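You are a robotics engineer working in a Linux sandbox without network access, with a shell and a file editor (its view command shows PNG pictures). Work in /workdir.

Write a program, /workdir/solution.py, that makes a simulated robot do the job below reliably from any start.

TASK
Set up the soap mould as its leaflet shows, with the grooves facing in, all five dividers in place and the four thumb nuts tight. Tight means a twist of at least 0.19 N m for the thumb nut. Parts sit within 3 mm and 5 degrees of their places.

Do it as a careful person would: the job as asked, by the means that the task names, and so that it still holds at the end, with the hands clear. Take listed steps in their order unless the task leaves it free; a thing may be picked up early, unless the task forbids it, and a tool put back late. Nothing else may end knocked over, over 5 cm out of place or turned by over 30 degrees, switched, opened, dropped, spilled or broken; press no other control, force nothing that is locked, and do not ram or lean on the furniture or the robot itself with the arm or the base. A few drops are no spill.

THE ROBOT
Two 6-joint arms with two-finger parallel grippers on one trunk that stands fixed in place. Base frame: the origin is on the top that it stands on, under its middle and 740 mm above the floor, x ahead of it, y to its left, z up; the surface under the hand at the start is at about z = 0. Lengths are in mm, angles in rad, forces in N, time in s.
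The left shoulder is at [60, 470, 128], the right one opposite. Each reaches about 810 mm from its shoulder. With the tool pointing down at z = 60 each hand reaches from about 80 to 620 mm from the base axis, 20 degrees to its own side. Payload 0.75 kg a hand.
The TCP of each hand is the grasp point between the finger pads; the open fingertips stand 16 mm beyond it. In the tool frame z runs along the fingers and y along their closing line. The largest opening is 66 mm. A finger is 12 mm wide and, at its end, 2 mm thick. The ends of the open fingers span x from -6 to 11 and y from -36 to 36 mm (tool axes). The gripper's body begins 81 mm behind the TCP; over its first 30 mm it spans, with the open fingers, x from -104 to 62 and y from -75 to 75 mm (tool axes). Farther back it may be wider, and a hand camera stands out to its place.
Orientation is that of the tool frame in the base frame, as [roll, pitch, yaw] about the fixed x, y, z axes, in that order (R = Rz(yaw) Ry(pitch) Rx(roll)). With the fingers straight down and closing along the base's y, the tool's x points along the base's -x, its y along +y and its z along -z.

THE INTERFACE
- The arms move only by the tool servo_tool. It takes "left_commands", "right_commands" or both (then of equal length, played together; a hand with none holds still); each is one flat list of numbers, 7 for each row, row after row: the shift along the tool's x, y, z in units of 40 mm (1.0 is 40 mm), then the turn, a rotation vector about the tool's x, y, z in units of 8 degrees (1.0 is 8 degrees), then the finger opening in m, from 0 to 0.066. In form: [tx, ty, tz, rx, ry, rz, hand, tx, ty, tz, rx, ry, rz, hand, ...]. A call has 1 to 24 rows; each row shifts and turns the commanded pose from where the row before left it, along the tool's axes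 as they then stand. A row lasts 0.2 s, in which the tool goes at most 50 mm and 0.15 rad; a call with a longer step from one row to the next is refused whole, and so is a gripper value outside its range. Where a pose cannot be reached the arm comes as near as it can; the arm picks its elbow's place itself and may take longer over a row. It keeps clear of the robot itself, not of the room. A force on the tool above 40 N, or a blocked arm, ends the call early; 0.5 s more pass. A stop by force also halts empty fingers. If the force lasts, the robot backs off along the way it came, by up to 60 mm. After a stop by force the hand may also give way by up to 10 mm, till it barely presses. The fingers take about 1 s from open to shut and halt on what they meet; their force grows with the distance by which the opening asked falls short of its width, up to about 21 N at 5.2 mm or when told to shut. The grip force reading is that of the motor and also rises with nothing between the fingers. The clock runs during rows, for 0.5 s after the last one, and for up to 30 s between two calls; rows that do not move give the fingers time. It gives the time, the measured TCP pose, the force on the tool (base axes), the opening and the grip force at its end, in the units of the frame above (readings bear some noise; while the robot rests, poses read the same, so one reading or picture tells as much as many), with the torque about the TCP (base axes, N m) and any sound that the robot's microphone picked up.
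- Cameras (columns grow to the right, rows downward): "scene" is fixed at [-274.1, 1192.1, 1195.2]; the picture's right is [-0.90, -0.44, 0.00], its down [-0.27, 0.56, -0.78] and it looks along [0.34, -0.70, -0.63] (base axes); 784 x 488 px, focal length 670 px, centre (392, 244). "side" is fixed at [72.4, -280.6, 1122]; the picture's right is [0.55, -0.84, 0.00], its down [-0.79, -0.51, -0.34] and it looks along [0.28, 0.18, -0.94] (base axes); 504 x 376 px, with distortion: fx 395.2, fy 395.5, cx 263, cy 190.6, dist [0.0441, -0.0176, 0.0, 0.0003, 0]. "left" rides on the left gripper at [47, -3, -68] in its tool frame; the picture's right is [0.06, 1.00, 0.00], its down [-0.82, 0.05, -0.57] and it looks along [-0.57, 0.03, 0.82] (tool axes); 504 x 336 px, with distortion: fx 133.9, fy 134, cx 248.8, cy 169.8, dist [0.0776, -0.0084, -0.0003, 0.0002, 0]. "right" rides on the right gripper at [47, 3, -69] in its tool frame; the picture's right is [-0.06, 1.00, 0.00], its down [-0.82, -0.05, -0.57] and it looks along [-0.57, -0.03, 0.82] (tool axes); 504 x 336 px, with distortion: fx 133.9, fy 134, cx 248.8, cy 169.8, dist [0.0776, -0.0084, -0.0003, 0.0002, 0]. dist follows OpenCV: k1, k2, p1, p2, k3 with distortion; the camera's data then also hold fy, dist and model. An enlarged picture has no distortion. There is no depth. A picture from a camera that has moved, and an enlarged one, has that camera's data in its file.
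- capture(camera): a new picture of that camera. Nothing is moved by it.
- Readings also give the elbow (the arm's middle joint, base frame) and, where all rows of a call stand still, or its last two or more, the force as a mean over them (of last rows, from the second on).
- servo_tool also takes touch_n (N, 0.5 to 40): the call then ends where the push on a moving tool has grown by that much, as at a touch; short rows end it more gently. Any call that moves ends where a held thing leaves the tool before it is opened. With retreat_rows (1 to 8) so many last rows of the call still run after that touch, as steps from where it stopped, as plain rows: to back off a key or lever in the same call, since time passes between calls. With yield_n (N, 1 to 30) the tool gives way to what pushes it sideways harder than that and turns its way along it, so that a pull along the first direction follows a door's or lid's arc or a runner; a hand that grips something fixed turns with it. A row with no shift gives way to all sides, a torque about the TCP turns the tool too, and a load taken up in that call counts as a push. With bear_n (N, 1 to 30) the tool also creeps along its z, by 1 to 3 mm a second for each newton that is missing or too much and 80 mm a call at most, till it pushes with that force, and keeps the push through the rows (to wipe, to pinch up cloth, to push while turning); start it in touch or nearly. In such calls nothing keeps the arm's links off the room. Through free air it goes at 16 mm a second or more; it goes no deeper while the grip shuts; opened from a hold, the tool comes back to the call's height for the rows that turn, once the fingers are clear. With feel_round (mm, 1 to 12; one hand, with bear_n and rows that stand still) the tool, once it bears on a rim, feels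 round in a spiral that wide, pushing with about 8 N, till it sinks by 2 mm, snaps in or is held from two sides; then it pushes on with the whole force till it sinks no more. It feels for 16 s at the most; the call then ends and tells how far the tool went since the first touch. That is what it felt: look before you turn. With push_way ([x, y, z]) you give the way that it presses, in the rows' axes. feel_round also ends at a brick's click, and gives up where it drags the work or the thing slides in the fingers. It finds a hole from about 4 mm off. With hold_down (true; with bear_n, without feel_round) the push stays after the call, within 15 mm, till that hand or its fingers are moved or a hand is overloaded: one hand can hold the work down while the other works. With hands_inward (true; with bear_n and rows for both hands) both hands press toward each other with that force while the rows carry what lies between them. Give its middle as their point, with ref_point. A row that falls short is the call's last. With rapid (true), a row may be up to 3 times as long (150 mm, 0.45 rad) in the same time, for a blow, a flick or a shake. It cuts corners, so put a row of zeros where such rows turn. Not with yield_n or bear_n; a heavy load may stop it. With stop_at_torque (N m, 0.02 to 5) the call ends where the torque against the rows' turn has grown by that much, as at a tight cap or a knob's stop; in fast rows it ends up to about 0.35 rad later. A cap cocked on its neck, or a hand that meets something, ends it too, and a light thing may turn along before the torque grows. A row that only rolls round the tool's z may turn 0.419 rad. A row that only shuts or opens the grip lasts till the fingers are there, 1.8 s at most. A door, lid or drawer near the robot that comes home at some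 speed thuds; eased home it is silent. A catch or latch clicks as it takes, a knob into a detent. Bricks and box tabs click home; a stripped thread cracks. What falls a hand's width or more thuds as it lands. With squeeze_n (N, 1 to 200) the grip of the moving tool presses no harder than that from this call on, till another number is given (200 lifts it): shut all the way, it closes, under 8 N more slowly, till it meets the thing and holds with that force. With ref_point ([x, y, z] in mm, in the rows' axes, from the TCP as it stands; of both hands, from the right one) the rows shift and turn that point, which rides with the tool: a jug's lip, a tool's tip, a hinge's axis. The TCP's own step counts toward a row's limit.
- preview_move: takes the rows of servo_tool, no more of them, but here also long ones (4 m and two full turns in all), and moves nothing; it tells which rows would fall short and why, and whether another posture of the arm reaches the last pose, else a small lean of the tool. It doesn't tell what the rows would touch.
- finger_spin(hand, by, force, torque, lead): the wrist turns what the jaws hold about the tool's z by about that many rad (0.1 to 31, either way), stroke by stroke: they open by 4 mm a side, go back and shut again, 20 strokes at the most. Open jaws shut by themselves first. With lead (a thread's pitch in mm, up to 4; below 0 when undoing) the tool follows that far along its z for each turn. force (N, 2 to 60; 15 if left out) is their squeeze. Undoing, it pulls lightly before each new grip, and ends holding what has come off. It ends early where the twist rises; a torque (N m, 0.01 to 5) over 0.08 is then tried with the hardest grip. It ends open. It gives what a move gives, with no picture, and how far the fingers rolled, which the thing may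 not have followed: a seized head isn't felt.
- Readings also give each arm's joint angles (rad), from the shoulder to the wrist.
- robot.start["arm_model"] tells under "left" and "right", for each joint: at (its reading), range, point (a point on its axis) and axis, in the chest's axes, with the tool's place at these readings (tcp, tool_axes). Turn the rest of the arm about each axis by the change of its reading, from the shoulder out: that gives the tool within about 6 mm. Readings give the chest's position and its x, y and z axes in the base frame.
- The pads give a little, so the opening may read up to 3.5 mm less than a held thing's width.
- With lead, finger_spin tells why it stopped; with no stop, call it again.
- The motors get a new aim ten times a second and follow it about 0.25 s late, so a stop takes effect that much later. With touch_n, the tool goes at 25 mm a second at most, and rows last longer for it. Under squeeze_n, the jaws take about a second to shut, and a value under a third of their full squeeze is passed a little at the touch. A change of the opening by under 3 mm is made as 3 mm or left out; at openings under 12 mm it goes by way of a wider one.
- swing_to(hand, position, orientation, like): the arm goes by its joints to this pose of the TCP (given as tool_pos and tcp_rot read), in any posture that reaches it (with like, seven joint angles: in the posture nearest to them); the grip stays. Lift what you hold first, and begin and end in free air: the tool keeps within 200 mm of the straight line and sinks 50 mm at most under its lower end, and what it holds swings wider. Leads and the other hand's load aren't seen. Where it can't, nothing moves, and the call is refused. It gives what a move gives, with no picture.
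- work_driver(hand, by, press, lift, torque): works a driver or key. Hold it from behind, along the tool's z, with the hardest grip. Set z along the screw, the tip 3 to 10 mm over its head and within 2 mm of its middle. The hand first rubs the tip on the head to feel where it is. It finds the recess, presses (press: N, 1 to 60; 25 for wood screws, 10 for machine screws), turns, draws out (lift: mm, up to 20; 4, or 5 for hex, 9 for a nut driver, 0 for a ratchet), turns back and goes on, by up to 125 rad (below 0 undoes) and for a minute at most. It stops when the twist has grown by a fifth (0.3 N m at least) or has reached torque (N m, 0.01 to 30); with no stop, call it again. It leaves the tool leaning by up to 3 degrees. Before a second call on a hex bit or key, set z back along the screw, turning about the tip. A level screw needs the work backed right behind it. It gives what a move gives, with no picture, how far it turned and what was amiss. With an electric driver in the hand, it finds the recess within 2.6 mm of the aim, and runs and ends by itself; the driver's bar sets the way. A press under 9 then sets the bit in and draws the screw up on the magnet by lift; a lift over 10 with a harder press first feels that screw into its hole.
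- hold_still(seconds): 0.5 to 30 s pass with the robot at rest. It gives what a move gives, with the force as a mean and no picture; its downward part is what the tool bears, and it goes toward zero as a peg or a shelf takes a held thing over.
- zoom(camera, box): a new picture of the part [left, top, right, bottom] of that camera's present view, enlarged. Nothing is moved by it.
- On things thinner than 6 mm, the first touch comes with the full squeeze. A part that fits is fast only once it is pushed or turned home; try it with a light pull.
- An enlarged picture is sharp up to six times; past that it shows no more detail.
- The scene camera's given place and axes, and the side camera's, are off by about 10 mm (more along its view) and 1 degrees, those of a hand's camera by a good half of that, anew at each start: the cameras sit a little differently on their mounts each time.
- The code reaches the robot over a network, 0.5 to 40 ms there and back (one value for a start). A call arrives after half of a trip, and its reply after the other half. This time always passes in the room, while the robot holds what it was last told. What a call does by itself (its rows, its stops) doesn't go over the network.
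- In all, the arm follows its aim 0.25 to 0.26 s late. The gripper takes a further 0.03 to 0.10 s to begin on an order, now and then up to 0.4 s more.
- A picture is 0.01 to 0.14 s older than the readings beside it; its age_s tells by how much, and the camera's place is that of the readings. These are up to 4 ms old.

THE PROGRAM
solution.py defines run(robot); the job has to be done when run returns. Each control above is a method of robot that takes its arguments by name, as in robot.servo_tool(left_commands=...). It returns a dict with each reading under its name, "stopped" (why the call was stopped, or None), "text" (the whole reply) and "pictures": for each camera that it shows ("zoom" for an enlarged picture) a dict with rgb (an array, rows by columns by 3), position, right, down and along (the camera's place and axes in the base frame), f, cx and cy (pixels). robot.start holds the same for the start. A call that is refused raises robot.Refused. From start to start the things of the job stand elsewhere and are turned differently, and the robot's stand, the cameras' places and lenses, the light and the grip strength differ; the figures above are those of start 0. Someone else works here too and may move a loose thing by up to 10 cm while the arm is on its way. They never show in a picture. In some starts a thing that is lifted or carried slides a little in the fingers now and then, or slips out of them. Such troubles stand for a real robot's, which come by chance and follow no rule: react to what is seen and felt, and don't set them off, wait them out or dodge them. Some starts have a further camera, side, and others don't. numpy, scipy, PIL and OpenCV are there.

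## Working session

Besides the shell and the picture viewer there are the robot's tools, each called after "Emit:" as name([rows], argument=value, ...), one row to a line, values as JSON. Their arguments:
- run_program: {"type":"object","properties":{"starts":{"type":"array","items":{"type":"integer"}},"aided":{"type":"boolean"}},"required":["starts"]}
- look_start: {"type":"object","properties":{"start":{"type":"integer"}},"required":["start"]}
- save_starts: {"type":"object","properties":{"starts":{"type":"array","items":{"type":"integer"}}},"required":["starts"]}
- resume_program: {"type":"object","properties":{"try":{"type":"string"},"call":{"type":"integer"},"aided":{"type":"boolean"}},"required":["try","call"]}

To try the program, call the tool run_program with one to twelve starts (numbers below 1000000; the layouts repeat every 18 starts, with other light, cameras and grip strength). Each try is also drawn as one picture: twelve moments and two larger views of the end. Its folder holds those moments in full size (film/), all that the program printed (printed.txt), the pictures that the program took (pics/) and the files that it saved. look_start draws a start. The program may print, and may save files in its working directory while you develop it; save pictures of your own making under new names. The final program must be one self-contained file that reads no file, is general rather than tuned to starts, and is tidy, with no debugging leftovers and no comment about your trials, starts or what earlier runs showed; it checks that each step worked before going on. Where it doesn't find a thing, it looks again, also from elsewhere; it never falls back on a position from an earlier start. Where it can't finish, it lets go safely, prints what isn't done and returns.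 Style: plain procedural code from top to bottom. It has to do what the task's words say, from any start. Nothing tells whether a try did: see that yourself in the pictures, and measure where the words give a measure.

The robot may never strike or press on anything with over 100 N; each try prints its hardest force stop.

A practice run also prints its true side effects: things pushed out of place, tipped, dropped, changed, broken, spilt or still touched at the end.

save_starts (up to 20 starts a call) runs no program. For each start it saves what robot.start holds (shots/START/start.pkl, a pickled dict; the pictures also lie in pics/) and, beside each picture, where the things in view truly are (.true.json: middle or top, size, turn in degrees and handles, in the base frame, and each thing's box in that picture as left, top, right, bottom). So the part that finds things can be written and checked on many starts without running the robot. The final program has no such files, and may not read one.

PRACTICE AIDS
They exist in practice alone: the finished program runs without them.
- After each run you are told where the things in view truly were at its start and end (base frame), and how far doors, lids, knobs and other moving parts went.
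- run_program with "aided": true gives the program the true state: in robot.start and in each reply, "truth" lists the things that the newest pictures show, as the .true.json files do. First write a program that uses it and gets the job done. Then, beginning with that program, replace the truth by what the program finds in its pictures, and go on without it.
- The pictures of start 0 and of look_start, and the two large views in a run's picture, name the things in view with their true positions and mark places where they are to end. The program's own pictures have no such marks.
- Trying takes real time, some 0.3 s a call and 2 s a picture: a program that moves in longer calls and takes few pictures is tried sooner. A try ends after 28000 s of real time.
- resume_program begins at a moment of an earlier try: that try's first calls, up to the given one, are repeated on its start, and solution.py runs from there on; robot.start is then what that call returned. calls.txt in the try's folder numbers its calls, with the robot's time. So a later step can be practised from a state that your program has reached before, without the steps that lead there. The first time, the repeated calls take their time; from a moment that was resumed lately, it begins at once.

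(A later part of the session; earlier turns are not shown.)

```bash
cd /workdir && cat src/g_plan.py src/i_main.py src/z_dev.py main.py mk.sh sm.sh
```

```text
# ---------------------------------------------------------------- planning
# A part gets to its goal in legs. Each leg is one arm with one grip, and ends at the goal,
# on a free spot where the part can stand, or in the air where the other hand takes it.

HOVER = 45


def new_grip(T, width, cost, final):
    return Record(T=T @ pose(-PAD), width=width, cost=cost, final=final)


def slab_grips(kind, offsets, depth):
    grips = []
    for side_up, x, facing, lean in product((0, 90, 180, 270), offsets, (0, 180), range(-48, 49, 8)):
        wide, deep = HALF[kind][1:] if side_up % 180 == 0 else HALF[kind][:0:-1]
        z = max(deep - depth, 4 - deep + 5 * abs(np.sin(lean * DEG)))
        T = pose(R=turn(side_up * DEG * X)) @ hand_pose(x, 0, z, facing, lean)
        grips.append(new_grip(T, 2 * wide, (lean / 50) ** 2 + (x / 40) ** 2, side_up == 0))
    return grips


GRIPS = {"long wall": slab_grips("long wall", (-27, -14, 14, 27), 12),
         "short wall": slab_grips("short wall", (-38, -9, 0, 9, 38), 12),
         "long divider": slab_grips("long divider", (-30, -14, 14, 30), 8),
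         "short divider": slab_grips("short divider", (-40, -8, 0, 8, 40), 7),
         "bar": slab_grips("bar", (-25, 0, 25), 7),
         "lid": [new_grip(hand_pose(0, 0, 15, facing, lean), 28.6, (lean / 25) ** 2, True)
                 for facing, lean in product(range(0, 360, 15), range(-32, 33, 8))],
         "nut": [new_grip(hand_pose(0, 0, 1.5 - 2 * (lean == 0), facing, lean) @ pose((lean == 0) * X), 25.2,
                          abs(lean) / 150, lean == 0) for facing, lean in product(range(0, 360, 15), range(-180, 180, 12))]}


def new_place(T, use, cost, number=None):
    return Record(frame=new_frame(T, cell.base.frame if use == "goal" else None), use=use, cost=cost, number=number)


def free_spots(part):
    """Places where the part could stand clear of everything else."""
    heights, margin = height_map(others(part), TABLE), np.ones((13, 13), np.uint8)
    firm = height_map([thing for thing in others(part) if thing.kind in ("mat", "base", "lid")], TABLE)
    free = (cv2.dilate(heights, margin) - cv2.erode(firm, margin) < 0.5) & (heights < LID_TOP + 4)
    rests = [(np.eye(4), 3)] + [(pose(R=turn(90 * DEG * Y)), 5)] * (part.kind == "nut")
    spots = []
    for (rest, cost), x, y, yaw in product(rests, range(-140, 200, 35), range(-175, 246, 35), range(0, 360, 45)):
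        points = apply(level(x, y, 0, yaw) @ rest, BULK[part.kind][:, :3])
        column, row = ((points[:, :2] - TABLE[::2]) / CELL).astype(int).T
        if (points[:, :2] > (-165, -195)).all() and free[row, column].all() and np.ptp(heights[row, column]) < 0.5:
            T = level(x, y, heights[row[0], column[0]] - points[:, 2].min(), yaw) @ rest
            spots.append(new_place(T, "rest", cost + np.hypot(x, y) / 400))
    return sorted(spots, key=lambda spot: norm(spot.frame.T[:2, 3]))[:240]


def meeting_points():
    middle = sum(shoulder_of(arm) for arm in cell.arms) / 2
    return [new_place(level(-40, middle[1], 150, yaw) @ pose(R=turn(side_up * DEG * X)), "air", 7)
            for yaw, side_up in product(range(0, 360, 45), range(0, 360, 45))]


def open_numbers(kind):
    return set(range(len(JOB[kind]))) - {thing.place.number for thing in cell.things if thing.kind == kind and thing.place}


def open_goals(kind):
    """The places that are still empty. Where a rod is at the end of the reach, its nut goes on leaning a little."""
    goals = []
    for number in open_numbers(kind):
        T = JOB[kind][number]
        if kind == "nut":
            wrist = T[:3, 3] + (HAND + 35) * Z
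            home = min((apply(inv(cell.base.frame.T), shoulder_of(arm)) - wrist for arm in cell.arms), key=norm)
            T = turned(T, np.clip((norm(home) - 595) / HAND, 0, 0.08) * unit(np.cross(Z, home)), T[:3, 3])
        spins = {"nut": range(0, 360, 30), "long wall": [0], "short wall": [0]}.get(kind, (0, 180))
        goals += [new_place(T @ level(0, 0, 0, spin), "goal", 0, number) for spin in spins]
    return goals


def strain(arm, tools):
    """How awkward each of these tool poses is for the arm; infinite where it is out of reach."""
    span = norm(wrist_of(tools) - shoulder_of(arm))
    cost, near = np.full(span.shape, np.inf), (span < 602) & (span > 220) & (tools[..., 2, 2] < -0.55)
    if near.any():
        q = joints_for(arm, tools[near])
        slack = np.minimum(q - JOINT_LOW, JOINT_HIGH - q).min(-1)
        cost[near] = np.where(slack < 0, np.inf, ramp(slack, 0.25, 0) ** 2 + 3 * ramp(span[near], 560, 602) ** 3)
    return cost + (1 + tools[..., 2, 2])


def leg_costs(part, grips, place):
    """For each arm and grip, the cost of having the part at this place; poses that failed before cost more."""
    tools = world(place.frame) @ np.array([grip.T for grip in grips])
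    raised = tools.copy()
    raised[:, 2, 3] += {"goal": LEDGES[part.kind][0] + 8, "air": 0}.get(place.use, HOVER)
    cost = np.array([grip.cost / 4 if place.use != "goal" else grip.cost if grip.final else np.inf for grip in grips])
    for T in cell.failed:
        cost += 1.2 * ((norm(tools[:, :3, 3] - T[:3, 3]) < 12) & (tools[:, :3, 0] @ T[:3, 0] > 0.95))
    return [cost + strain(arm, np.array([tools, raised])).max(0) for arm in cell.arms]


def approach_opening(grip):
    return min(grip.width + 14, 66)


def crowding(arm, part, grip, place):
    """The cost of how near the hand comes to other things when it has the part at this place."""
    T = world(place.frame) @ grip.T
    balls = np.vstack([moved_balls(T, hand_balls(approach_opening(grip))), link_balls(arm, T)[:6]])
    if clearance(balls + (0, 0, 1, 0), others(part)) < 0:
        return np.inf
    return 2 * ramp(clearance(balls + (0, 0, 6, 0), others(part)), 6, 0) ** 2


def hands_apart(giver, taker):
    return ball_gap(*(moved_balls(grip.T, hand_balls(approach_opening(grip))) for grip in (giver, taker))) > 14


def plan_legs(part, holder=None):
    """The cost of bringing the part to an open goal, and the cheapest legs (arm, grip, place).

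    A part that an arm holds already begins with that arm and the grip that it has.
    """
    grips = ([holder.grip] if holder else []) + GRIPS[part.kind]
    places = [new_place(world(part.frame), "start", np.inf)] + open_goals(part.kind)
    if "divider" not in part.kind:
        places += free_spots(part)
    if part.kind not in ("lid", "nut"):
        places += meeting_points()
    use, toll = np.array([place.use for place in places]), np.array([place.cost for place in places])
    cost, checked = np.stack([leg_costs(part, grips, place) for place in places], -1), set()
    if holder:
        first = int(holder is cell.arms[1])
        cost[:, :, 0], cost[first, 0, 0], checked = np.inf, 0, {(first, 0, 0)}
    for _ in range(1500):
        ahead = np.where(use == "goal", 0, np.inf) * np.ones((2, 1))
        for _ in range(4):
            leaving = cost + (ahead + toll)[:, None]
            taking = cost + leaving.min(2, keepdims=True)
            best = taking.min(1)
            ahead = np.where(use == "goal", 0, np.where(use == "air", best[::-1], best.min(0)))
        if not np.isfinite(ahead[0, 0]):
            break
        legs, steps, at, sound = [], [], 0, True
        while use[at] != "goal" and sound:
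            a = 1 - a if use[at] == "air" else best[:, at].argmin()
            g = taking[a, :, at].argmin()
            if use[at] == "air" and not hands_apart(legs[-1][1], grips[g]):
                cost[a, g, at], sound = np.inf, False
            steps += [(a, g, at), (a, g, leaving[a, g].argmin())]
            at = steps[-1][2]
            legs.append((cell.arms[a], grips[g], places[at]))
        fresh = set(steps) - checked
        for a, g, p in fresh:
            cost[a, g, p] += crowding(cell.arms[a], part, grips[g], places[p])
        checked |= fresh
        if sound and not fresh:
            return ahead[0, 0], legs
    return np.inf, []


# ---------------------------------------------------------------- the job

def get_ready(robot):
    """Find the mould, calibrate both arms against it and find the parts; tells whether the mould was found."""
    start = robot.start
    cell.robot = robot
    cell.arms = [new_arm(start, name) for name in ("left", "right")]
    cell.cameras = [new_camera(name, picture, new_frame(camera_pose(picture)))
                    for name, picture in start["pictures"].items() if name in ("scene", "side")]
    note_reading(start)
    for higher in (0, 70, 140):
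        for arm in cell.arms:
            park(arm, higher)
        if find_mould():
            for arm in cell.arms:
                calibrate(arm)
                park(arm)
            look_around()
            return True
    return False


def carry_on(arm):
    """Take the part that this arm holds to the end of its leg."""
    part = arm.load
    if not check_load(arm) and arm.load:
        rise(arm, 40)
        if not check_load(arm) and arm.load:
            put_aside(arm)
    if not arm.load:
        return
    cost, legs = plan_legs(part, arm)
    print("CARRY", part.kind, round(cost, 1), *map(desc, legs))  #D
    if not legs:
        put_aside(arm)
    elif legs[0][2].use == "air":
        hand_over(arm, legs[0][2], legs[1][1])
    elif legs[0][2].use == "rest":
        set_down(arm, legs[0][2])
    else:
        insert(arm, legs[0][2])


def fetch(kind):
    """Pick up the loose part of this kind that is easiest to place; without one, look again."""
    plans = [(*plan_legs(part), part) for part in loose_parts([kind])]
    cost, legs, part = min(plans, key=lambda plan: plan[0], default=(np.inf, [], None))
    if legs:
        print("PLAN", kind, part.frame.T[:3, 3], round(cost, 1), *map(desc, legs))  #D
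        take(legs[0][0], part, legs[0][1])
    else:
        look_around()


def do_step(kind):
    """Place all parts of one kind, looking around again whenever one is lost; tells whether they are in place."""
    surveys = cell.surveys
    for _ in range(10 + 8 * len(JOB[kind])):
        if not open_numbers(kind) or cell.surveys > surveys + 8:
            break
        known, holders = len(cell.things), [arm for arm in cell.arms if arm.load]
        if holders:
            carry_on(holders[0])
        else:
            fetch(kind)
        if len(cell.things) < known:
            look_around()
        checkpoint(kind)  #D
    return not open_numbers(kind)


def placed_nuts():
    return [thing for thing in cell.things if thing.kind == "nut" and thing.place]


def set_up_mould():
    for kind in JOB:
        if not do_step(kind):
            return
    for round_number in range(3):
        for nut in placed_nuts():
            if round_number == 0 or nut.twist <= TIGHT:
                go_over(nut)
        if missing("nut"):
            look_around()
            do_step("nut")


def finish():
    """Let go of what is still held, take the hands clear and tell what isn't done."""
    for arm in cell.arms:
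        if arm.load:
            put_aside(arm)
        park(arm)
    undone = [f"{len(open_numbers(kind))} x {kind} not in place" for kind in JOB if open_numbers(kind)]
    undone += [f"a nut took only {nut.twist:.2f} N m" for nut in placed_nuts() if nut.twist < 0.19]
    print("Not done: " + "; ".join(undone) if undone else "The mould is set up.")
    print("Twists of the nuts, N m:", *(f"{nut.twist:.2f}" for nut in placed_nuts()))


def run(robot):
    try:
        if get_ready(robot):
            set_up_mould()
        else:
            print("The mould's base was not found.")
    except robot.Refused as refusal:
        print("A move was refused:", refusal)
    finish()

# ---------------------------------------------------------------- dev
import pickle,os,time,sys
np.set_printoptions(precision=2,suppress=True,linewidth=170)
DEV=Record(calls=0,n=0,t0=time.time(),pics=True,truth=None)
def draw(view,things,blockers=None,k=1.0,balls=False):
    im=cv2.resize(np.clip(view.rgb*min(2,110/view.rgb.mean()),0,255).astype(np.uint8)[...,::-1],None,fx=k,fy=k,interpolation=cv2.INTER_CUBIC)
    for t in things:
        for sh in t.shapes:
            s=seen_edges(view,t,sh,blockers if blockers is not None else cell.things)
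            for p,r in zip(s.uv,s.rim):
                cv2.circle(im,tuple(np.round(((p+.5)*k-.5)*16).astype(int)),9,(0,255,0) if r else (255,0,255),-1,cv2.LINE_AA,4)
    if balls:
        u,v=np.meshgrid(np.arange(0,view.size[0],6),np.arange(0,view.size[1],6));uv=np.c_[u.ravel(),v.ravel()]
        h=hidden(view,apply(world(view.frame),np.c_[(uv-view.centre)/view.f,np.ones(len(uv))]*3000),[])
        for p in uv[h]: cv2.circle(im,tuple((p*k).astype(int)),1,(0,0,255),-1)
    return im
def stack(ims,cols):
    h=max(i.shape[0] for i in ims);w=max(i.shape[1] for i in ims);rows=-(-len(ims)//cols);M=np.zeros((h*rows,w*cols,3),np.uint8)
    for k,i in enumerate(ims):M[k//cols*h:k//cols*h+i.shape[0],k%cols*w:k%cols*w+i.shape[1]]=i
    return M
U=np.r_[1,1,1,DEG,DEG,DEG]
def show(tag,arm,views,things,part=None):
    DEV.n+=1
    txt=f"[{DEV.n} c{DEV.calls}] {tag} "+' '.join(f"{t.kind}:{t.match:.2f}/{t.shown}" for t in things if t.shown and (t.place is None or t.match<.2))
    if arm: txt+=f" {arm.name} d{(to_vec(inv(arm.frame.mean)@arm.frame.T)/U).round(1)}"
    if part: txt+=f" part d{(to_vec(inv(part.frame.mean)@part.frame.T)/U).round(1)}"
    print(txt)
    if DEV.pics:
        os.makedirs('o',exist_ok=True)
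        cv2.imwrite(f'o/{DEV.n:03d}.jpg',stack([draw(v,things,k=620/v.size[0]) for v in views[:6]],min(len(views),3) if len(views)!=4 else 2),[cv2.IMWRITE_JPEG_QUALITY,88])
class Counted:
    def __init__(s,robot): sys.stdout=open('log.txt','w',buffering=1);s.r=robot;s.start=robot.start;s.Refused=robot.Refused
    def __getattr__(s,n):
        f=getattr(s.r,n)
        def g(**k):
            r=f(**k);DEV.calls+=1
            if r.get('truth'): DEV.truth=r['truth']
            return r
        return g
def pack(views): return [Record(**{**vars(v),'rgb':v.rgb.astype(np.float16)}) for v in views]
def unpack(views): return [Record(**{**vars(v),'rgb':v.rgb.astype(np.float32)}) for v in views]
def checkpoint(name,**extra):
    note_reading(cell.robot.hold_still(seconds=0.5))
    state={k:v for k,v in vars(cell).items() if k!='robot'};f=os.path.abspath(f'ck_{DEV.calls}.pkl')
    pickle.dump(dict(cell=state,calls=DEV.calls,n=DEV.n,name=name,**extra),open(f,'wb'));print('CHECKPOINT',name,'call',DEV.calls,'t',cell.reading['clock'],'real',round(time.time()-DEV.t0),'cpu',round(time.process_time()))
    open('/workdir/cks.txt','a').write(f+' '+' '.join(map(str,ck_key(cell.reading)))+'\n')
def ck_key(r): return [r['clock'],*r['left_tool_pos'],*r['right_tool_pos']]
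def find_ck(start):
    k=os.getcwd().split('_start')[1].split('_')[0]
    L=[l.split() for l in open('/workdir/cks.txt') if f'_start{k}/' in l or f'_start{k}_' in l]
    best=min(L[::-1],key=lambda l:abs(np.array(l[1:],float)-ck_key(start)).sum());print('RESUME',best,ck_key(start));return best[0]
def restore(path,robot=None):
    d=pickle.load(open(path,'rb'));vars(cell).update(d['cell']);cell.robot=robot;DEV.calls=d['calls'];DEV.n=d['n']
    for t in cell.things:
        t.shapes=SHAPES[t.kind]
        if hasattr(t,'goal'):
            t.place=None
            if t.goal is not None: t.place=new_place(JOB[t.kind][t.goal],'goal',0,t.goal);t.frame.parent=cell.things[0].frame
            del t.goal
    cell.base,cell.mat=cell.things[:2]
    return d
NAME={'long mould wall':'long wall','short mould wall':'short wall','clamp bar':'bar','mould lid':'lid','thumb nut':'nut'}
def truth(i):
    import glob,json
    T={}
    for f in glob.glob(f'/workdir/shots/{i%18}/pics/*.true.json'):
        for t in json.load(open(f))['things']: T[(t['name'],tuple(t['centre']))]=t
    y0=[t['centre'][1] for t in T.values() if t['name']=='long divider'][0]+300
    return [(NAME.get(t['name'],t['name']),pose(np.array(t['centre'])-(313,y0,0),turn(Z*t['yaw']*DEG)),t['tilt']) for k,t in sorted(T.items())]
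def add_truth(i):
    for k,T,t in truth(i):
        if t>10 and k!='nut': T=T@pose(R=turn(t*DEG*X))
        cell.things.append(new_thing(k,T))
def desc(leg):
    arm,g,p=leg;T=world(p.frame);pad=apply(g.T,PAD);z=g.T[:3,2]
    return f"{arm.name[0]}[x{pad[0]:.0f} l{np.degrees(np.arccos(np.clip(-z[2],-1,1))):.0f}]>{p.use}({T[0,3]:.0f},{T[1,3]:.0f},{T[2,3]:.0f} y{np.degrees(np.arctan2(T[1,0],T[0,0])):.0f} t{tilt(T)/DEG:.0f})"
def start_no(): return int(os.getcwd().split('_start')[1].split('_')[0])
def true_things():
    y0=[0,0,0,0,-100,-100,0,-50,0,-100,0,50,0,0,0,0,-100,-100][start_no()%18]-5-100*(start_no()%18==0)
    return [(NAME.get(t['name'],t['name']),np.array(t['centre'])-(313,y0,0),t['yaw'],t['tilt']) for t in DEV.truth or []]
def true_of(part):
    c=[e for e in true_things() if e[0]==part.kind]
    if not c: return 'no truth'
    F=world(part.frame);k,p,y,t=min(c,key=lambda e:norm(e[1]-F[:3,3]))
    return f"truth {p} y{y:.0f} t{t} est-truth {(F[:3,3]-p).round(1)} y{np.degrees(np.arctan2(F[1,0],F[0,0])):.1f} t{tilt(F)/DEG:.1f}"
def compare():
    for p in loose_parts(JOB):
        s=true_of(p)
        if s!='no truth' and min(norm(e[1]-world(p.frame)[:3,3]) for e in true_things() if e[0]==p.kind)>4: print('  COMPARE',p.kind,round(p.match,2),s)
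    print('  missing',[k for k in JOB if missing(k)])
_run=run
def run(robot):
    robot=Counted(robot)
    try:
        if robot.start['clock']>1:
            restore(find_ck(robot.start),robot);set_up_mould();finish()
        else: _run(robot)
    finally:
        print('END call',DEV.calls,'t',cell.reading['clock'],'real',round(time.time()-DEV.t0),'cpu',round(time.process_time()))
#!/bin/bash
cd /workdir; cat src/[a-y]_*.py src/z_dev.py "$@" > solution.py && python -c "import solution"
#!/bin/bash
# sm.sh RUN : events of each start
for d in /workdir/runs/$1_start*; do echo "=== ${d##*/} $(ls $d/pics | grep -c side | sed 's/^0$/noside/;s/^[0-9]*$//') $(grep END $d/log.txt) grip $(grep -m1 closed $d/log.txt | awk '{print $3}')"; grep -E "LOST|CHANGED|STOPPED|gone|COMPARE|missing \['|Not done|Twists|refused" $d/log.txt | grep -v "torque grew" | cut -c1-170; done
```

```bash
cd /workdir && cat src/h_hand.py
```

```text
# ---------------------------------------------------------------- taking

def close_views(arm, part, all_round=True):
    T, reach = world(part.frame), HALF[part.kind][0]
    views = [snap(arm.camera), snap(arm.camera, T[:3, 3], 2.5)]
    if all_round and reach > 20:
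        ends = apply(T, [(-reach, 0, 0), (reach, 0, 0)])
        views.append(snap(arm.camera, ends[np.argmin(ends @ arm.frame.T[:3, 0])], 3))
    return views + [snap_across(camera, T[:3, 3], 2 * reach + 70) for camera in cell.cameras if all_round]


def inspect(arm, part, views, mm, degrees):
    """Fit a part, the base and the hand to these views, widely if need be; tells whether the part was there."""
    marks, slopes, trials = [thing for thing in landmarks() if thing is not part], expect_tool(arm), []
    free = [arm.frame, part.frame, cell.base.frame] + [believe(camera.frame, camera.frame.mean, 1, 0.07) for camera in cell.cameras]
    for wide in (1, 4):
        expect_part(part, wide * np.array(mm), wide * np.array(degrees))
        expect_base(0.7 * wide)
        fit(views, [part, cell.mat] + marks, free, cell.things, 16 * wide)
        show("inspect" + "!" * (wide > 1), arm, views, [part, cell.mat] + marks, part)  #D
        match, sure = borne_out([part]), borne_out(marks) > 0.25 or sum(mark.shown for mark in marks) < 200
        trials.append((match + borne_out(marks) - 0.01 * wide, match, [(frame.T, frame.spread) for frame in free]))
        for frame in free:
            frame.T = frame.mean
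        if match > 0.27 and sure:
            break
    _, match, found = max(trials, key=lambda trial: trial[0])
    if match < FOUND[part.kind] - 0.03:
        return False
    for frame, (T, spread) in zip(free, found):
        frame.T, frame.spread = T, spread
    learn(arm, slopes)
    return True


def hang(part, frame):
    """Let the part ride on another frame, or on none."""
    part.frame.T, part.frame.parent = inv(world(frame)) @ world(part.frame), frame


def forget(part):
    print("   LOST", part.kind)  #D
    cell.things = others(part)
    for arm in cell.arms:
        if arm.load is part:
            arm.load = None
    return False


def gripping(arm, width):
    return max(width - 4.5, 0.8) < arm.width < width + 2.5


def close_on(arm, part, grip):
    """Shut the fingers; tells whether they hold something of the right width."""
    set_opening(arm, 0)
    print("   closed", arm.width, cell.reading[arm.name + "_finger_force"])  #D
    if not gripping(arm, grip.width):
        set_opening(arm, approach_opening(grip))
        return False
    hang(part, arm.frame)
    held = part.frame.T
    if part.kind not in ("nut", "lid"):
        held = turned(held, swing(held[:3, :3] @ grip.T[:3, 1], Y), PAD)
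    part.frame.T = shifted(held, -apply(held, apply(grip.T, PAD))[1] * Y)
    arm.load, arm.grip = part, Record(**vars(grip))
    return True


def check_load(arm):
    """Look at how the part sits in the fingers; tells whether it was seen there."""
    part = arm.load
    if arm.width < 0.8:
        return forget(part)
    seen = inspect(arm, part, close_views(arm, part), (2.5, 0.6, 2.5), (1.5, 3, 1.2))
    arm.grip.T = inv(part.frame.T)
    return seen


def close_in(arm, part, grip, way):
    """Come to the grip from this side, with a last look on the way; tells whether the part is still there."""
    arm.opening = approach_opening(grip)
    before = world(part.frame)
    move(arm, shifted(before @ grip.T, 26 * way), 5)
    if not inspect(arm, part, close_views(arm, part, False), 1, 0.5) or gap(before, world(part.frame))[0] > 3.5:
        return False
    target = world(part.frame) @ grip.T
    arrived = all(move(arm, shifted(target, back * way), 5) for back in (14, 0))
    print("   at grip", (to_vec(inv(target) @ arm.frame.T) / U).round(1), true_of(part))  #D
    return arrived


def take(arm, part, grip):
    """Pick the part up from where it rests, unless it turns out to lie otherwise than planned for."""
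    before = world(part.frame)
    park(other_arm(arm))
    set_opening(arm, 66)
    travel(arm, shifted(before @ grip.T, HOVER * Z))
    views = close_views(arm, part)
    if not inspect(arm, part, views, 2.5, 4 if part.kind == "nut" else 1.5):
        return forget(part)
    checked = best_turn(views, part)
    if gap(checked.frame.T, part.frame.T)[1] > 0.15:
        part.frame.T = checked.frame.T
    distance, angle = gap(before, part.frame.T)
    if distance > 8 or angle > 0.3:
        print("   CHANGED", distance, angle, true_of(part))  #D
        return False
    held = close_in(arm, part, grip, Z) and close_on(arm, part, grip)
    rise(arm, HOVER)
    if not held:
        cell.failed.append(before @ grip.T)
        return forget(part)
    return True


def hand_over(giver, place, grip):
    """Hold the part out at this place, and take it there with the other hand."""
    part, taker = giver.load, other_arm(giver)
    travel(giver, tool_for(giver, place, 0))
    if not check_load(giver):
        return False
    set_opening(taker, 66)
    travel(taker, world(part.frame) @ grip.T @ pose(-60 * Z))
    way = -taker.frame.T[:3, 2]
    taken = (inspect(taker, part, close_views(taker, part), 2, 1) and close_in(taker, part, grip, way)
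             and close_on(taker, part, grip))
    if taken:
        giver.load = None
        set_opening(giver, approach_opening(giver.grip))
    else:
        cell.failed.append(world(place.frame) @ grip.T)
    free = giver if taken else taker
    move(free, free.frame.T @ pose(-70 * Z), 6)
    park(free)
    return taken


# ---------------------------------------------------------------- placing

def misfit(part, place, height=0):
    """How far the part's ends are from where they would be so high above the place: sideways and upward."""
    ends = np.array([(0, 0, -8), (0, 0, 0)] if part.kind == "nut" else [(-1, 0, 0), (1, 0, 0)] * HALF[part.kind])
    if part.kind == "lid":
        ends = ends / 2
    off = apply(world(part.frame), ends) - apply(world(place.frame), ends)
    return norm(off[:, :2]).max(), off[:, 2].max() - height


def height_over(part, place):
    return world(part.frame)[2, 3] - world(place.frame)[2, 3]


def tool_for(arm, place, height):
    """The tool's pose that puts the held part so high above the place."""
    return shifted(world(place.frame), height * Z) @ inv(arm.load.frame.T)


def line_up(arm, place, height, within):
    """Bring the held part down to this height above the place, by looking and correcting."""
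    travel(arm, tool_for(arm, place, height + 14))
    for _ in range(4):
        grip = arm.grip.T
        if not check_load(arm) or gap(grip, arm.grip.T)[1] > 0.15:
            return False
        if height_over(arm.load, place) < height + 6:
            sideways, upward = misfit(arm.load, place, height)
            print("   line up", round(sideways, 2), round(upward, 2), true_of(arm.load))  #D
            if sideways < within:
                break
            move(arm, tool_for(arm, place, height + 12), 5)
        for above in (6, 0):
            move(arm, tool_for(arm, place, height + above), 3)
    return True


def lower(arm, place, height, step, circling=0):
    """Take the held part straight to this height above the place, circling by the wrist so that it slips past edges."""
    start, path = height_over(arm.load, place), []
    for k, z in enumerate(np.linspace(start, height, int(abs(start - height) / step) + 2)[1:]):
        P = tool_for(arm, place, z)
        sway = P[:3, :2] @ (np.cos(1.25 * k), np.sin(1.25 * k)) / HAND + P[:3, 2] * np.sin(0.77 * k) / 250
        path.append(turned(P, circling * sway, wrist_of(P)))
    drive(arm, path + [tool_for(arm, place, height)])
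    print("      lower", round(height, 1), (world(arm.load.frame)[:3, 3] - world(place.frame)[:3, 3] - height * Z).round(1), cell.reading[arm.name + "_wrist_force"])  #D


def pass_ledge(arm, place, ledge):
    """Work the held part down past a ledge; tells whether both its ends went by."""
    for circling in (1.2, 2, 2.8, 2):
        if abs(height_over(arm.load, place) - ledge - 3) > 3:
            lower(arm, place, ledge + 3, 2.5, 0.5)
        lower(arm, place, ledge - 6, 0.3, circling)
        if not check_load(arm):
            return False
        print("   ledge", ledge, circling, np.round(misfit(arm.load, place, ledge), 1))  #D
        if misfit(arm.load, place, ledge)[1] < -2.5:
            return True
    return False


def let_go(arm):
    part, arm.load = arm.load, None
    hang(part, None)
    set_opening(arm, approach_opening(arm.grip))


def seat(arm, place):
    """Set the held part home; the lid, which nothing guides, is then slid to the middle."""
    lower(arm, place, THREAD * (arm.load.kind == "nut") - 2, 1.5, 0.8)
    for _ in range(4 * (arm.load.kind == "lid")):
        if not check_load(arm) or misfit(arm.load, place)[0] < 1:
            break
        nudge(arm, tool_for(arm, place, 0))


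def in_place(arm, part, place):
    """Look from up to two heights whether a part that was let go sits where it should."""
    for height in (HOVER, 30):
        rise(arm, height)
        if not inspect(arm, part, close_views(arm, part), 1.5, 1):
            continue
        sideways, upward = misfit(part, place)
        print("   left", round(sideways, 1), round(upward, 1), true_of(part))  #D
        if sideways < 2.3 and upward < 2.5:
            return True
    return False


def insert(arm, place):
    """Put the held part into its place in the mould."""
    part, ledges = arm.load, LEDGES[arm.load.kind]
    park(other_arm(arm))
    if not (line_up(arm, place, ledges[0] + 4, 1.3) and all(pass_ledge(arm, place, ledge) for ledge in ledges)):
        if arm.load and height_over(part, place) < ledges[0] + 10:
            cell.failed.append(tool_for(arm, place, 0))
            lower(arm, place, ledges[0] + 14, 2, 1)
        return False
    seat(arm, place)
    if not arm.load:
        return False
    let_go(arm)
    if part.kind != "nut" and not in_place(arm, part, place):
        return forget(part)
    hang(part, cell.base.frame)
    part.place, part.arm, part.twist = place, arm, 0
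    return part.kind != "nut" or screw_down(part)


def set_down(arm, place):
    """Stand the held part on a free spot, to take it anew."""
    part = arm.load
    park(other_arm(arm))
    if not line_up(arm, place, 8, 4):
        return False
    lower(arm, place, -1.5, 2)
    let_go(arm)
    rise(arm, HOVER)
    return inspect(arm, part, close_views(arm, part), 2, 1.5) or forget(part)


def put_aside(arm):
    """Lower what the hand holds, as it hangs, onto the mat where there is most room, and let go."""
    part, T = arm.load, arm.frame.T
    lowest = apply(world(part.frame), BULK[part.kind][:, :3])[:, 2].min()
    spots = [pose((x, y, T[2, 3] - lowest + MAT_TOP), T[:3, :3]) for x in range(-60, 200, 40) for y in range(-380, 381, 40)]
    spots = [P for P in spots if np.isfinite(strain(arm, P[None])[0])] or [T]
    spot = max(spots, key=lambda P: min(room_at(arm, shifted(P, 20 * Z)), 19) - gap(P, T)[0] / 200)
    travel(arm, shifted(spot, 25 * Z))
    move(arm, spot, 3)
    let_go(arm)
    rise(arm, HOVER)
    forget(part)


# ---------------------------------------------------------------- the nuts

TIGHT = 0.21    # N m; the 0.19 that is asked for, and a margin for the reading's noise
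STROKE = 2.7    # how far the wrist turns to either side


def twist(arm):
    """The torque with which the wrist turns the hand clockwise, its own friction included."""
    return -np.dot(cell.reading[arm.name + "_moment"], read_pose(cell.reading, arm.name)[:3, 2])


def nut_grip(nut, offset):
    """The tool's pose along a nut's rod, turned as it is now, with the nut so far along the pads."""
    tool = nut.arm.frame.T
    R = turn(swing(tool[:3, 2], -world(nut.place.frame)[:3, 2])) @ tool[:3, :3]
    return pose(world(nut.frame)[:3, 3], R) @ pose((-offset, 0, -15))


def face_nut(nut, offset):
    """Set the open fingers evenly round a nut on its rod; tells whether the nut is there."""
    arm = nut.arm
    nut.frame.T = level(*nut.place.frame.T[:2, 3], nut.frame.T[2, 3])
    if not inspect(arm, nut, close_views(arm, nut, False), (0.3, 0.3, 1.5), 0.5):
        return False
    T = nut_grip(nut, offset)
    off = apply(inv(T), arm.frame.T[:3, 3])
    if abs(off[2]) > 2.5 or norm(off[:2]) > 4:
        move(arm, T, 3)
    for _ in range(3):
        if norm(apply(inv(T), arm.frame.T[:3, 3])[:2]) > 0.7:
            nudge(arm, T)
    print("   nut", round(height_over(nut, nut.place), 1), "in hand", apply(inv(arm.frame.T), world(nut.frame)[:3, 3]).round(1), true_of(nut))  #D
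    return True


def tighten(nut):
    """Turn a nut on in small steps till the fingers slip on it, and note the twist that it took."""
    arm, idle, twists = nut.arm, [], []
    for _ in range(4):
        roll(arm, 0.03, 0.4)
        idle.append(twist(arm))
    set_opening(arm, 0)
    while len(twists) < 14 and sum(value > 0.15 for value in twists) < 4 and gripping(arm, 25.2):
        roll(arm, 0.035, 0.4)
        twists.append(twist(arm) - np.mean(idle))
    set_opening(arm, 39)
    nut.twist = np.mean(sorted(twists + [0] * 3)[-3:])
    print("   TWIST", round(nut.twist, 3), np.round(idle, 2), np.round(twists, 2), arm.frame.T[:3, 3])  #D


def screw_down(nut):
    """Run a nut down its rod in long strokes, the last ones slow, and tighten it; the fingers start round it."""
    arm, seated = nut.arm, nut.twist > 0.12
    for _ in range(14):
        if not seated or arm.q[5] > STROKE - 0.7:
            roll(arm, -STROKE - arm.q[5], 0.4)
        if not face_nut(nut, 3 if seated else 0.5):
            break
        if seated:
            tighten(nut)
            seated = nut.twist > 0.12
            if nut.twist > TIGHT:
                break
        else:
            set_opening(arm, 0)
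            near = height_over(nut, nut.place) < 2.2
            seated = not roll(arm, 2 * STROKE, 0.12 if near else 0.3, stop_at_torque=0.15 if near else 0.25)
            set_opening(arm, 39)
    rise(arm, HOVER)
    if not inspect(arm, nut, close_views(arm, nut), (0.3, 0.3, 1.5), 0.5):
        return forget(nut)
    if height_over(nut, nut.place) > 2.5:
        nut.twist = 0
    return nut.twist > TIGHT


def go_over(nut):
    """Come back to a nut that is on its rod, and tighten it."""
    arm = nut.arm
    park(other_arm(arm))
    set_opening(arm, 39)
    tools = np.array([world(nut.place.frame) @ hand_pose(0, 0, 15, facing) for facing in range(0, 360, 20)])
    T = shifted(tools[np.argmin(abs(joints_for(arm, tools)[:, 5]))], height_over(nut, nut.place) * Z)
    travel(arm, shifted(T, 24 * Z))
    if inspect(arm, nut, close_views(arm, nut), (0.3, 0.3, 1.5), 0.5):
        for height in (12, 0):
            move(arm, shifted(nut_grip(nut, 3), height * Z), 4)
        return screw_down(nut)
    return forget(nut)
```

```bash
cd /workdir; ./sm.sh 021; nproc; free -g
```

```text
=== 021_start18  END call 2003 t 2329.1 real 4889 cpu 313 grip 32.9
   LOST long divider
  COMPARE long divider 0.35 truth [-22.   2.  43.] y90 t0 est-truth [ 0.6 -6.5 -1.3] y90.0 t1.2
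   STOPPED stopped in row 4 (right hand): the force on the tool passed its limit at 43 N (the readings are from after the stop); the commanded pose is now the measured on
   LOST long divider
  gone long divider [-21.38  -4.55  41.69] 0.1657842391820621
  COMPARE long divider 0.24 truth [-22.   2.  75.] y-90 t0 est-truth [-4.8  8.6  0.2] y90.1 t18.9
  missing ['long divider']
   CHANGED 8.577915676272992 0.006642316618653324 truth [-22.   2.  75.] y-90 t0 est-truth [-2.9  5.9 -7.7] y90.1 t19.3
   STOPPED stopped in row 3 (right hand): the force on the tool passed its limit at 44 N (the readings are from after the stop); the commanded pose is now the measured on
   LOST long divider
  COMPARE long divider 0.33 truth [-24.   1.  75.] y-90 t1 est-truth [-3.2  0.5 -3.4] y89.9 t18.2
  COMPARE long divider 0.28 truth [-24.   1.  75.] y-90 t1 est-truth [-7.2 -0.7 10. ] y90.0 t17.7
   CHANGED 13.143433096468144 0.16896110027667963 truth [-24.   1.  75.] y-90 t1 est-truth [-1.3  0.7 -1.7] y90.1 t8.0
   CHANGED 21.974296965442115 0.2076652808872053 truth [-24.   1.  43.] y90 t0 est-truth [-0.5  5.1  7.3] y90.0 t6.3
   CHANGED 10.163187849848423 0.10758187519049221 truth [-24.   1.  43.] y90 t0 est-truth [ 0.2  0.1 -1.5] y90.0 t0.1
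Twists of the nuts, N m: 0.37 0.43 0.39 0.38
=== 021_start19  END call 1966 t 2209.7 real 4892 cpu 369 grip 33.0
Twists of the nuts, N m: 0.32 0.38 0.47 0.29
=== 021_start20  END call 1855 t 2193.3 real 4622 cpu 264 grip 30.9
   LOST nut
  COMPARE nut 0.28 truth [-20. 176.  23.] y-1 t90 est-truth [-1.2 -1.7 -4.2] y-0.7 t91.2
Twists of the nuts, N m: 0.30 0.37 0.35 0.22
=== 021_start21  END call 1714 t 1911.7 real 3526 cpu 320 grip 33.4
   CHANGED 0.6710526987964514 3.140940784456565 truth [147.   0.  30.] y-90 t0 est-truth [ 1.   0.2 -0.2] y90.2 t179.6
   CHANGED 0.6680197322081585 3.1412697655270834 truth [147.   0.  30.] y-90 t0 est-truth [0.5 0.3 0.3] y-89.9 t0.9
   CHANGED 0.3316026576755035 3.135552479549871 truth [147.   0.  30.] y-90 t0 est-truth [0.8 0.5 0.4] y90.1 t178.4
   CHANGED 0.38018387106643775 3.1365709377610678 truth [147.   0.  30.] y-90 t0 est-truth [0.4 0.3 0.5] y-89.9 t0.8
   LOST short wall
   STOPPED stopped in row 9 (left hand): the held thing left the tool; the commanded pose is now the measured one [2.0, 1.9, 0.2] [-25.72 378.08 104.04]
   LOST lid
   STOPPED stopped in row 22 (left hand): the held thing left the tool; the commanded pose is now the measured one [2.1, -0.8, 1.0] [-17.36 219.49 166.75]
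   LOST lid
  gone bar [-65.35 199.37  16.62] 0.04528526849105958
  missing ['bar']
   LOST bar
   LOST bar
  gone bar [-77.55 -15.59  82.71] 0.3344134231625478
  COMPARE bar 0.31 truth [-76. -14.  95.] y90 t0 est-truth [-1.7  0.   4.4] y90.5 t81.7
  COMPARE bar 0.24 truth [-76. -14.  95.] y90 t0 est-truth [-10.8   4.7  31.6] y90.5 t14.1
   CHANGED 34.916727749328466 0.14426946085500636 truth [-76. -14.  95.] y90 t0 est-truth [-2.9 -0.9 -2. ] y90.6 t5.8
   LOST bar
  COMPARE bar 0.31 truth [-76. -14.  95.] y91 t0 est-truth [-1.7  0.   4.4] y90.5 t81.7
  COMPARE bar 0.26 truth [-76. -14.  95.] y91 t0 est-truth [-10.1   5.   29.8] y90.7 t14.1
   CHANGED 33.11686387494921 0.020762504430826934 truth [-76. -14.  95.] y91 t0 est-truth [-2.6 -0.7 -2. ] y90.6 t14.1
   LOST bar
  gone bar [-77.7  -13.98  99.37] 0.018785403756888298
Not done: 2 x bar not in place; 4 x nut not in place
Twists of the nuts, N m:
=== 021_start22  END call 1641 t 1930.3 real 4196 cpu 219 grip 27.7
Twists of the nuts, N m: 0.29 0.33 0.30 0.26
=== 021_start23  END call 1591 t 1892.1 real 4064 cpu 223 grip 32.9
   LOST long divider
Twists of the nuts, N m: 0.24 0.22 0.29 0.41
=== 021_start24  END call 1640 t 2059.7 real 4411 cpu 227 grip 30.7
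Twists of the nuts, N m: 0.36 0.27 0.32 0.25
=== 021_start25  END call 1602 t 1947.0 real 4376 cpu 222 grip 24.6
Twists of the nuts, N m: 0.26 0.27 0.33 0.23
=== 021_start26  END call 2735 t 3093.2 real 5957 cpu 445 grip 22.2
   CHANGED 2.0566242698060586 3.1279862474693867 truth [ 1.  0. 52.] y90 t0 est-truth [ 0.3  0.7 -1.9] y-90.0 t178.5
   LOST short wall
  COMPARE short wall 0.42 truth [ 21. 186.  35.] y5 t180 est-truth [-11.6  -1.5   3.3] y4.7 t175.1
   CHANGED 11.449712003781379 0.07739565704860711 truth [ 21. 186.  35.] y5 t180 est-truth [-0.6 -0.2  0.3] y4.8 t179.4
   LOST long divider
  missing ['long divider']
   LOST long divider
  COMPARE long divider 0.33 truth [-24.   5.  75.] y-89 t0 est-truth [-3.   0.2 -2.7] y91.1 t13.2
  missing ['long divider']
   LOST long divider
  missing ['long divider']
  missing ['long divider']
   LOST long divider
  COMPARE long divider 0.33 truth [-24.   5.  75.] y-89 t0 est-truth [-3.2  0.3 -2.9] y91.2 t13.4
  missing ['long divider']
   LOST long divider
  missing ['long divider']
  COMPARE long divider 0.29 truth [-26.   6.  43.] y-90 t0 est-truth [ 1.7 -8.8 -1.6] y90.2 t2.4
   CHANGED 10.512034797708807 0.03651931293469834 truth [-26.   6.  43.] y-90 t0 est-truth [-2.2 -8.   8.1] y90.1 t0.4
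   CHANGED 9.183424225493157 0.01604033323111061 truth [-26.   6.  43.] y-90 t0 est-truth [-0.5 -8.8 -0.9] y90.2 t0.8
   LOST nut
Twists of the nuts, N m: 0.23 0.29 0.22 0.22
2
               total        used        free      shared  buff/cache   available
Mem:               3           0           3           0           0           3
Swap:              0           0           0
```

```bash
cd /workdir && for s in 18 19 20 21 22 23 24 25 26; do echo "== $s"; grep -E "   left " runs/021_start$s/log.txt | cut -c1-120 | awk '{printf "%s/%s ", $2,$3}'; echo; done; grep -n -B12 -A6 "LOST long divider" runs/021_start23/log.txt | cut -c1-220
```

```text
== 18
0.7/0.5 0.9/0.2 0.4/-0.5 0.9/-0.3 2.4/1.8 2.4/1.3 2.1/32.3 2.4/33.7 2.0/32.3 1.9/32.2 0.8/-0.8 1.5/-0.4 0.8/-0.2 1.6/0.0 2.1/-0.4 1.1/-1.8 0.9/-1.3 0.8/0.3 
== 19
0.8/0.7 0.2/0.3 0.7/0.3 1.0/0.4 1.3/0.1 1.0/0.5 1.9/1.3 1.7/0.9 1.0/-2.1 0.6/-0.4 0.8/0.2 1.6/0.2 
== 20
1.3/0.5 1.0/0.3 0.8/0.6 1.4/0.2 1.3/-0.0 1.3/-0.1 1.9/0.8 1.6/1.5 1.6/0.6 0.7/-1.5 0.8/-0.2 1.3/1.5 
== 21
1.0/0.7 1.2/0.3 0.9/0.6 1.4/0.6 1.9/0.4 1.1/0.9 2.1/1.0 1.2/1.1 0.7/1.1 0.9/-0.2 2.2/4.5 5.2/5.0 1.5/11.9 1.4/12.8 0.9/9.8 1.1/10.5 
== 22
0.7/0.1 0.9/0.6 0.6/0.4 0.7/0.5 0.7/0.5 1.1/0.9 1.6/0.3 1.3/1.4 0.6/-1.1 0.7/-0.5 1.3/-0.7 1.4/0.7 
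== 23
0.5/-0.1 1.1/0.6 1.0/0.3 1.6/0.4 1.3/0.2 1.2/0.3 1.4/0.7 0.7/0.8 1.3/0.4 0.6/-1.0 0.7/-0.4 0.7/0.2 
== 24
1.1/0.5 0.8/0.2 1.2/0.2 0.7/0.3 1.2/0.2 1.6/-0.1 0.9/0.4 0.5/0.4 0.6/0.5 0.2/-0.1 1.2/-0.3 1.0/0.2 
== 25
0.6/-0.3 0.8/0.5 0.6/0.6 1.0/0.2 0.6/-0.2 1.2/-0.1 1.7/1.6 1.2/0.4 1.6/0.6 0.7/-0.3 0.4/1.3 1.8/3.6 1.2/1.2 
== 26
1.2/0.3 1.2/1.3 0.6/0.6 1.1/0.8 2.5/-0.0 2.5/0.2 1.7/31.7 1.2/32.2 3.0/31.8 2.5/31.5 0.8/32.0 0.8/32.2 6.4/31.8 2.5/31.5 0.6/0.4 3.2/-1.2 1.8/-0.8 1.2/0.7 2.2/0.4 0.6/-0.6 1.0/-0.5 1.9/-1.3 0.9/1.3 
248-      lower -2 [0.6 0.5 2.6] [-0.2, -1.6, 8.5]
249-      move [ 0.2 -1.4 -1.8] 0.75
250-[62 c386] inspect long divider:0.57/573 mat:0.41/528 base:0.36/567 right d[-0.4  0.4  0.8  0.  -0.1 -0. ] part d[ 0.4  0.5 -0.5 -0.6  0.1  0.1]
251-   left 1.3 0.2 truth [-24.   0.  43.] y-90 t0 est-truth [ 0.5  0.6 -0.2] y89.6 t0.7
252-CHECKPOINT long divider call 387 t 433.8 real 887 cpu 65
253-PLAN long divider [ 203.96 -298.12   28.6 ] 0.2 r[x-14 l0]>goal(22,-0,43 y90 t0)
254-      travel [1.9 1.7 0.7] 0.44
255-[63 c394] inspect long divider:0.45/647 mat:0.68/436 base:0.19/152 long divider:0.12/4 right d[-0.2 -0.6  0.1 -0.1 -0.2  0. ] part d[-2.2 -1.8 -2.4  0.1  0.3 -0.2]
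256-      move [ 0.2  1.2 -1.2] 0.34
257-[64 c397] inspect long divider:0.45/244 mat:0.63/100 base:0.18/56 long divider:0.00/24 long wall:0.00/4 long wall:0.09/59 short wall:0.11/71 short wall:0.00/50 right d[ 0.1 -0.3 -0.1 -0.1 -0.  -0. ] part d[-0.4  0.1 
258-[65 c397] inspect! long divider:0.49/246 mat:0.64/99 base:0.18/55 long divider:0.00/23 long wall:0.00/4 long wall:0.09/59 short wall:0.12/69 short wall:0.00/51 right d[ 0.  -0.2 -0.3 -0.1 -0.  -0. ] part d[-2.2  0.4 
259-      move [-0.9 -0.6 -1.3] 0.55
260:   LOST long divider
261-      travel [-1.5  0.9  4.3] 1.38
262-      travel [-34.3  32.5 -18.3] 1.96
263-[66 c409] hand base:0.27/40 short wall:0.16/7 mat:0.66/80 left d[-0.3  0.8 -0.1  0.  -0.  -0. ]
264-      travel [0.3 2.6 5.2] 0.66
265-[67 c413] hand mat:0.64/90 left d[-0.6 -0.6 -0.4  0.1 -0.1  0. ]
266-      travel [-0.1  0.8  3.6] 0.24
```

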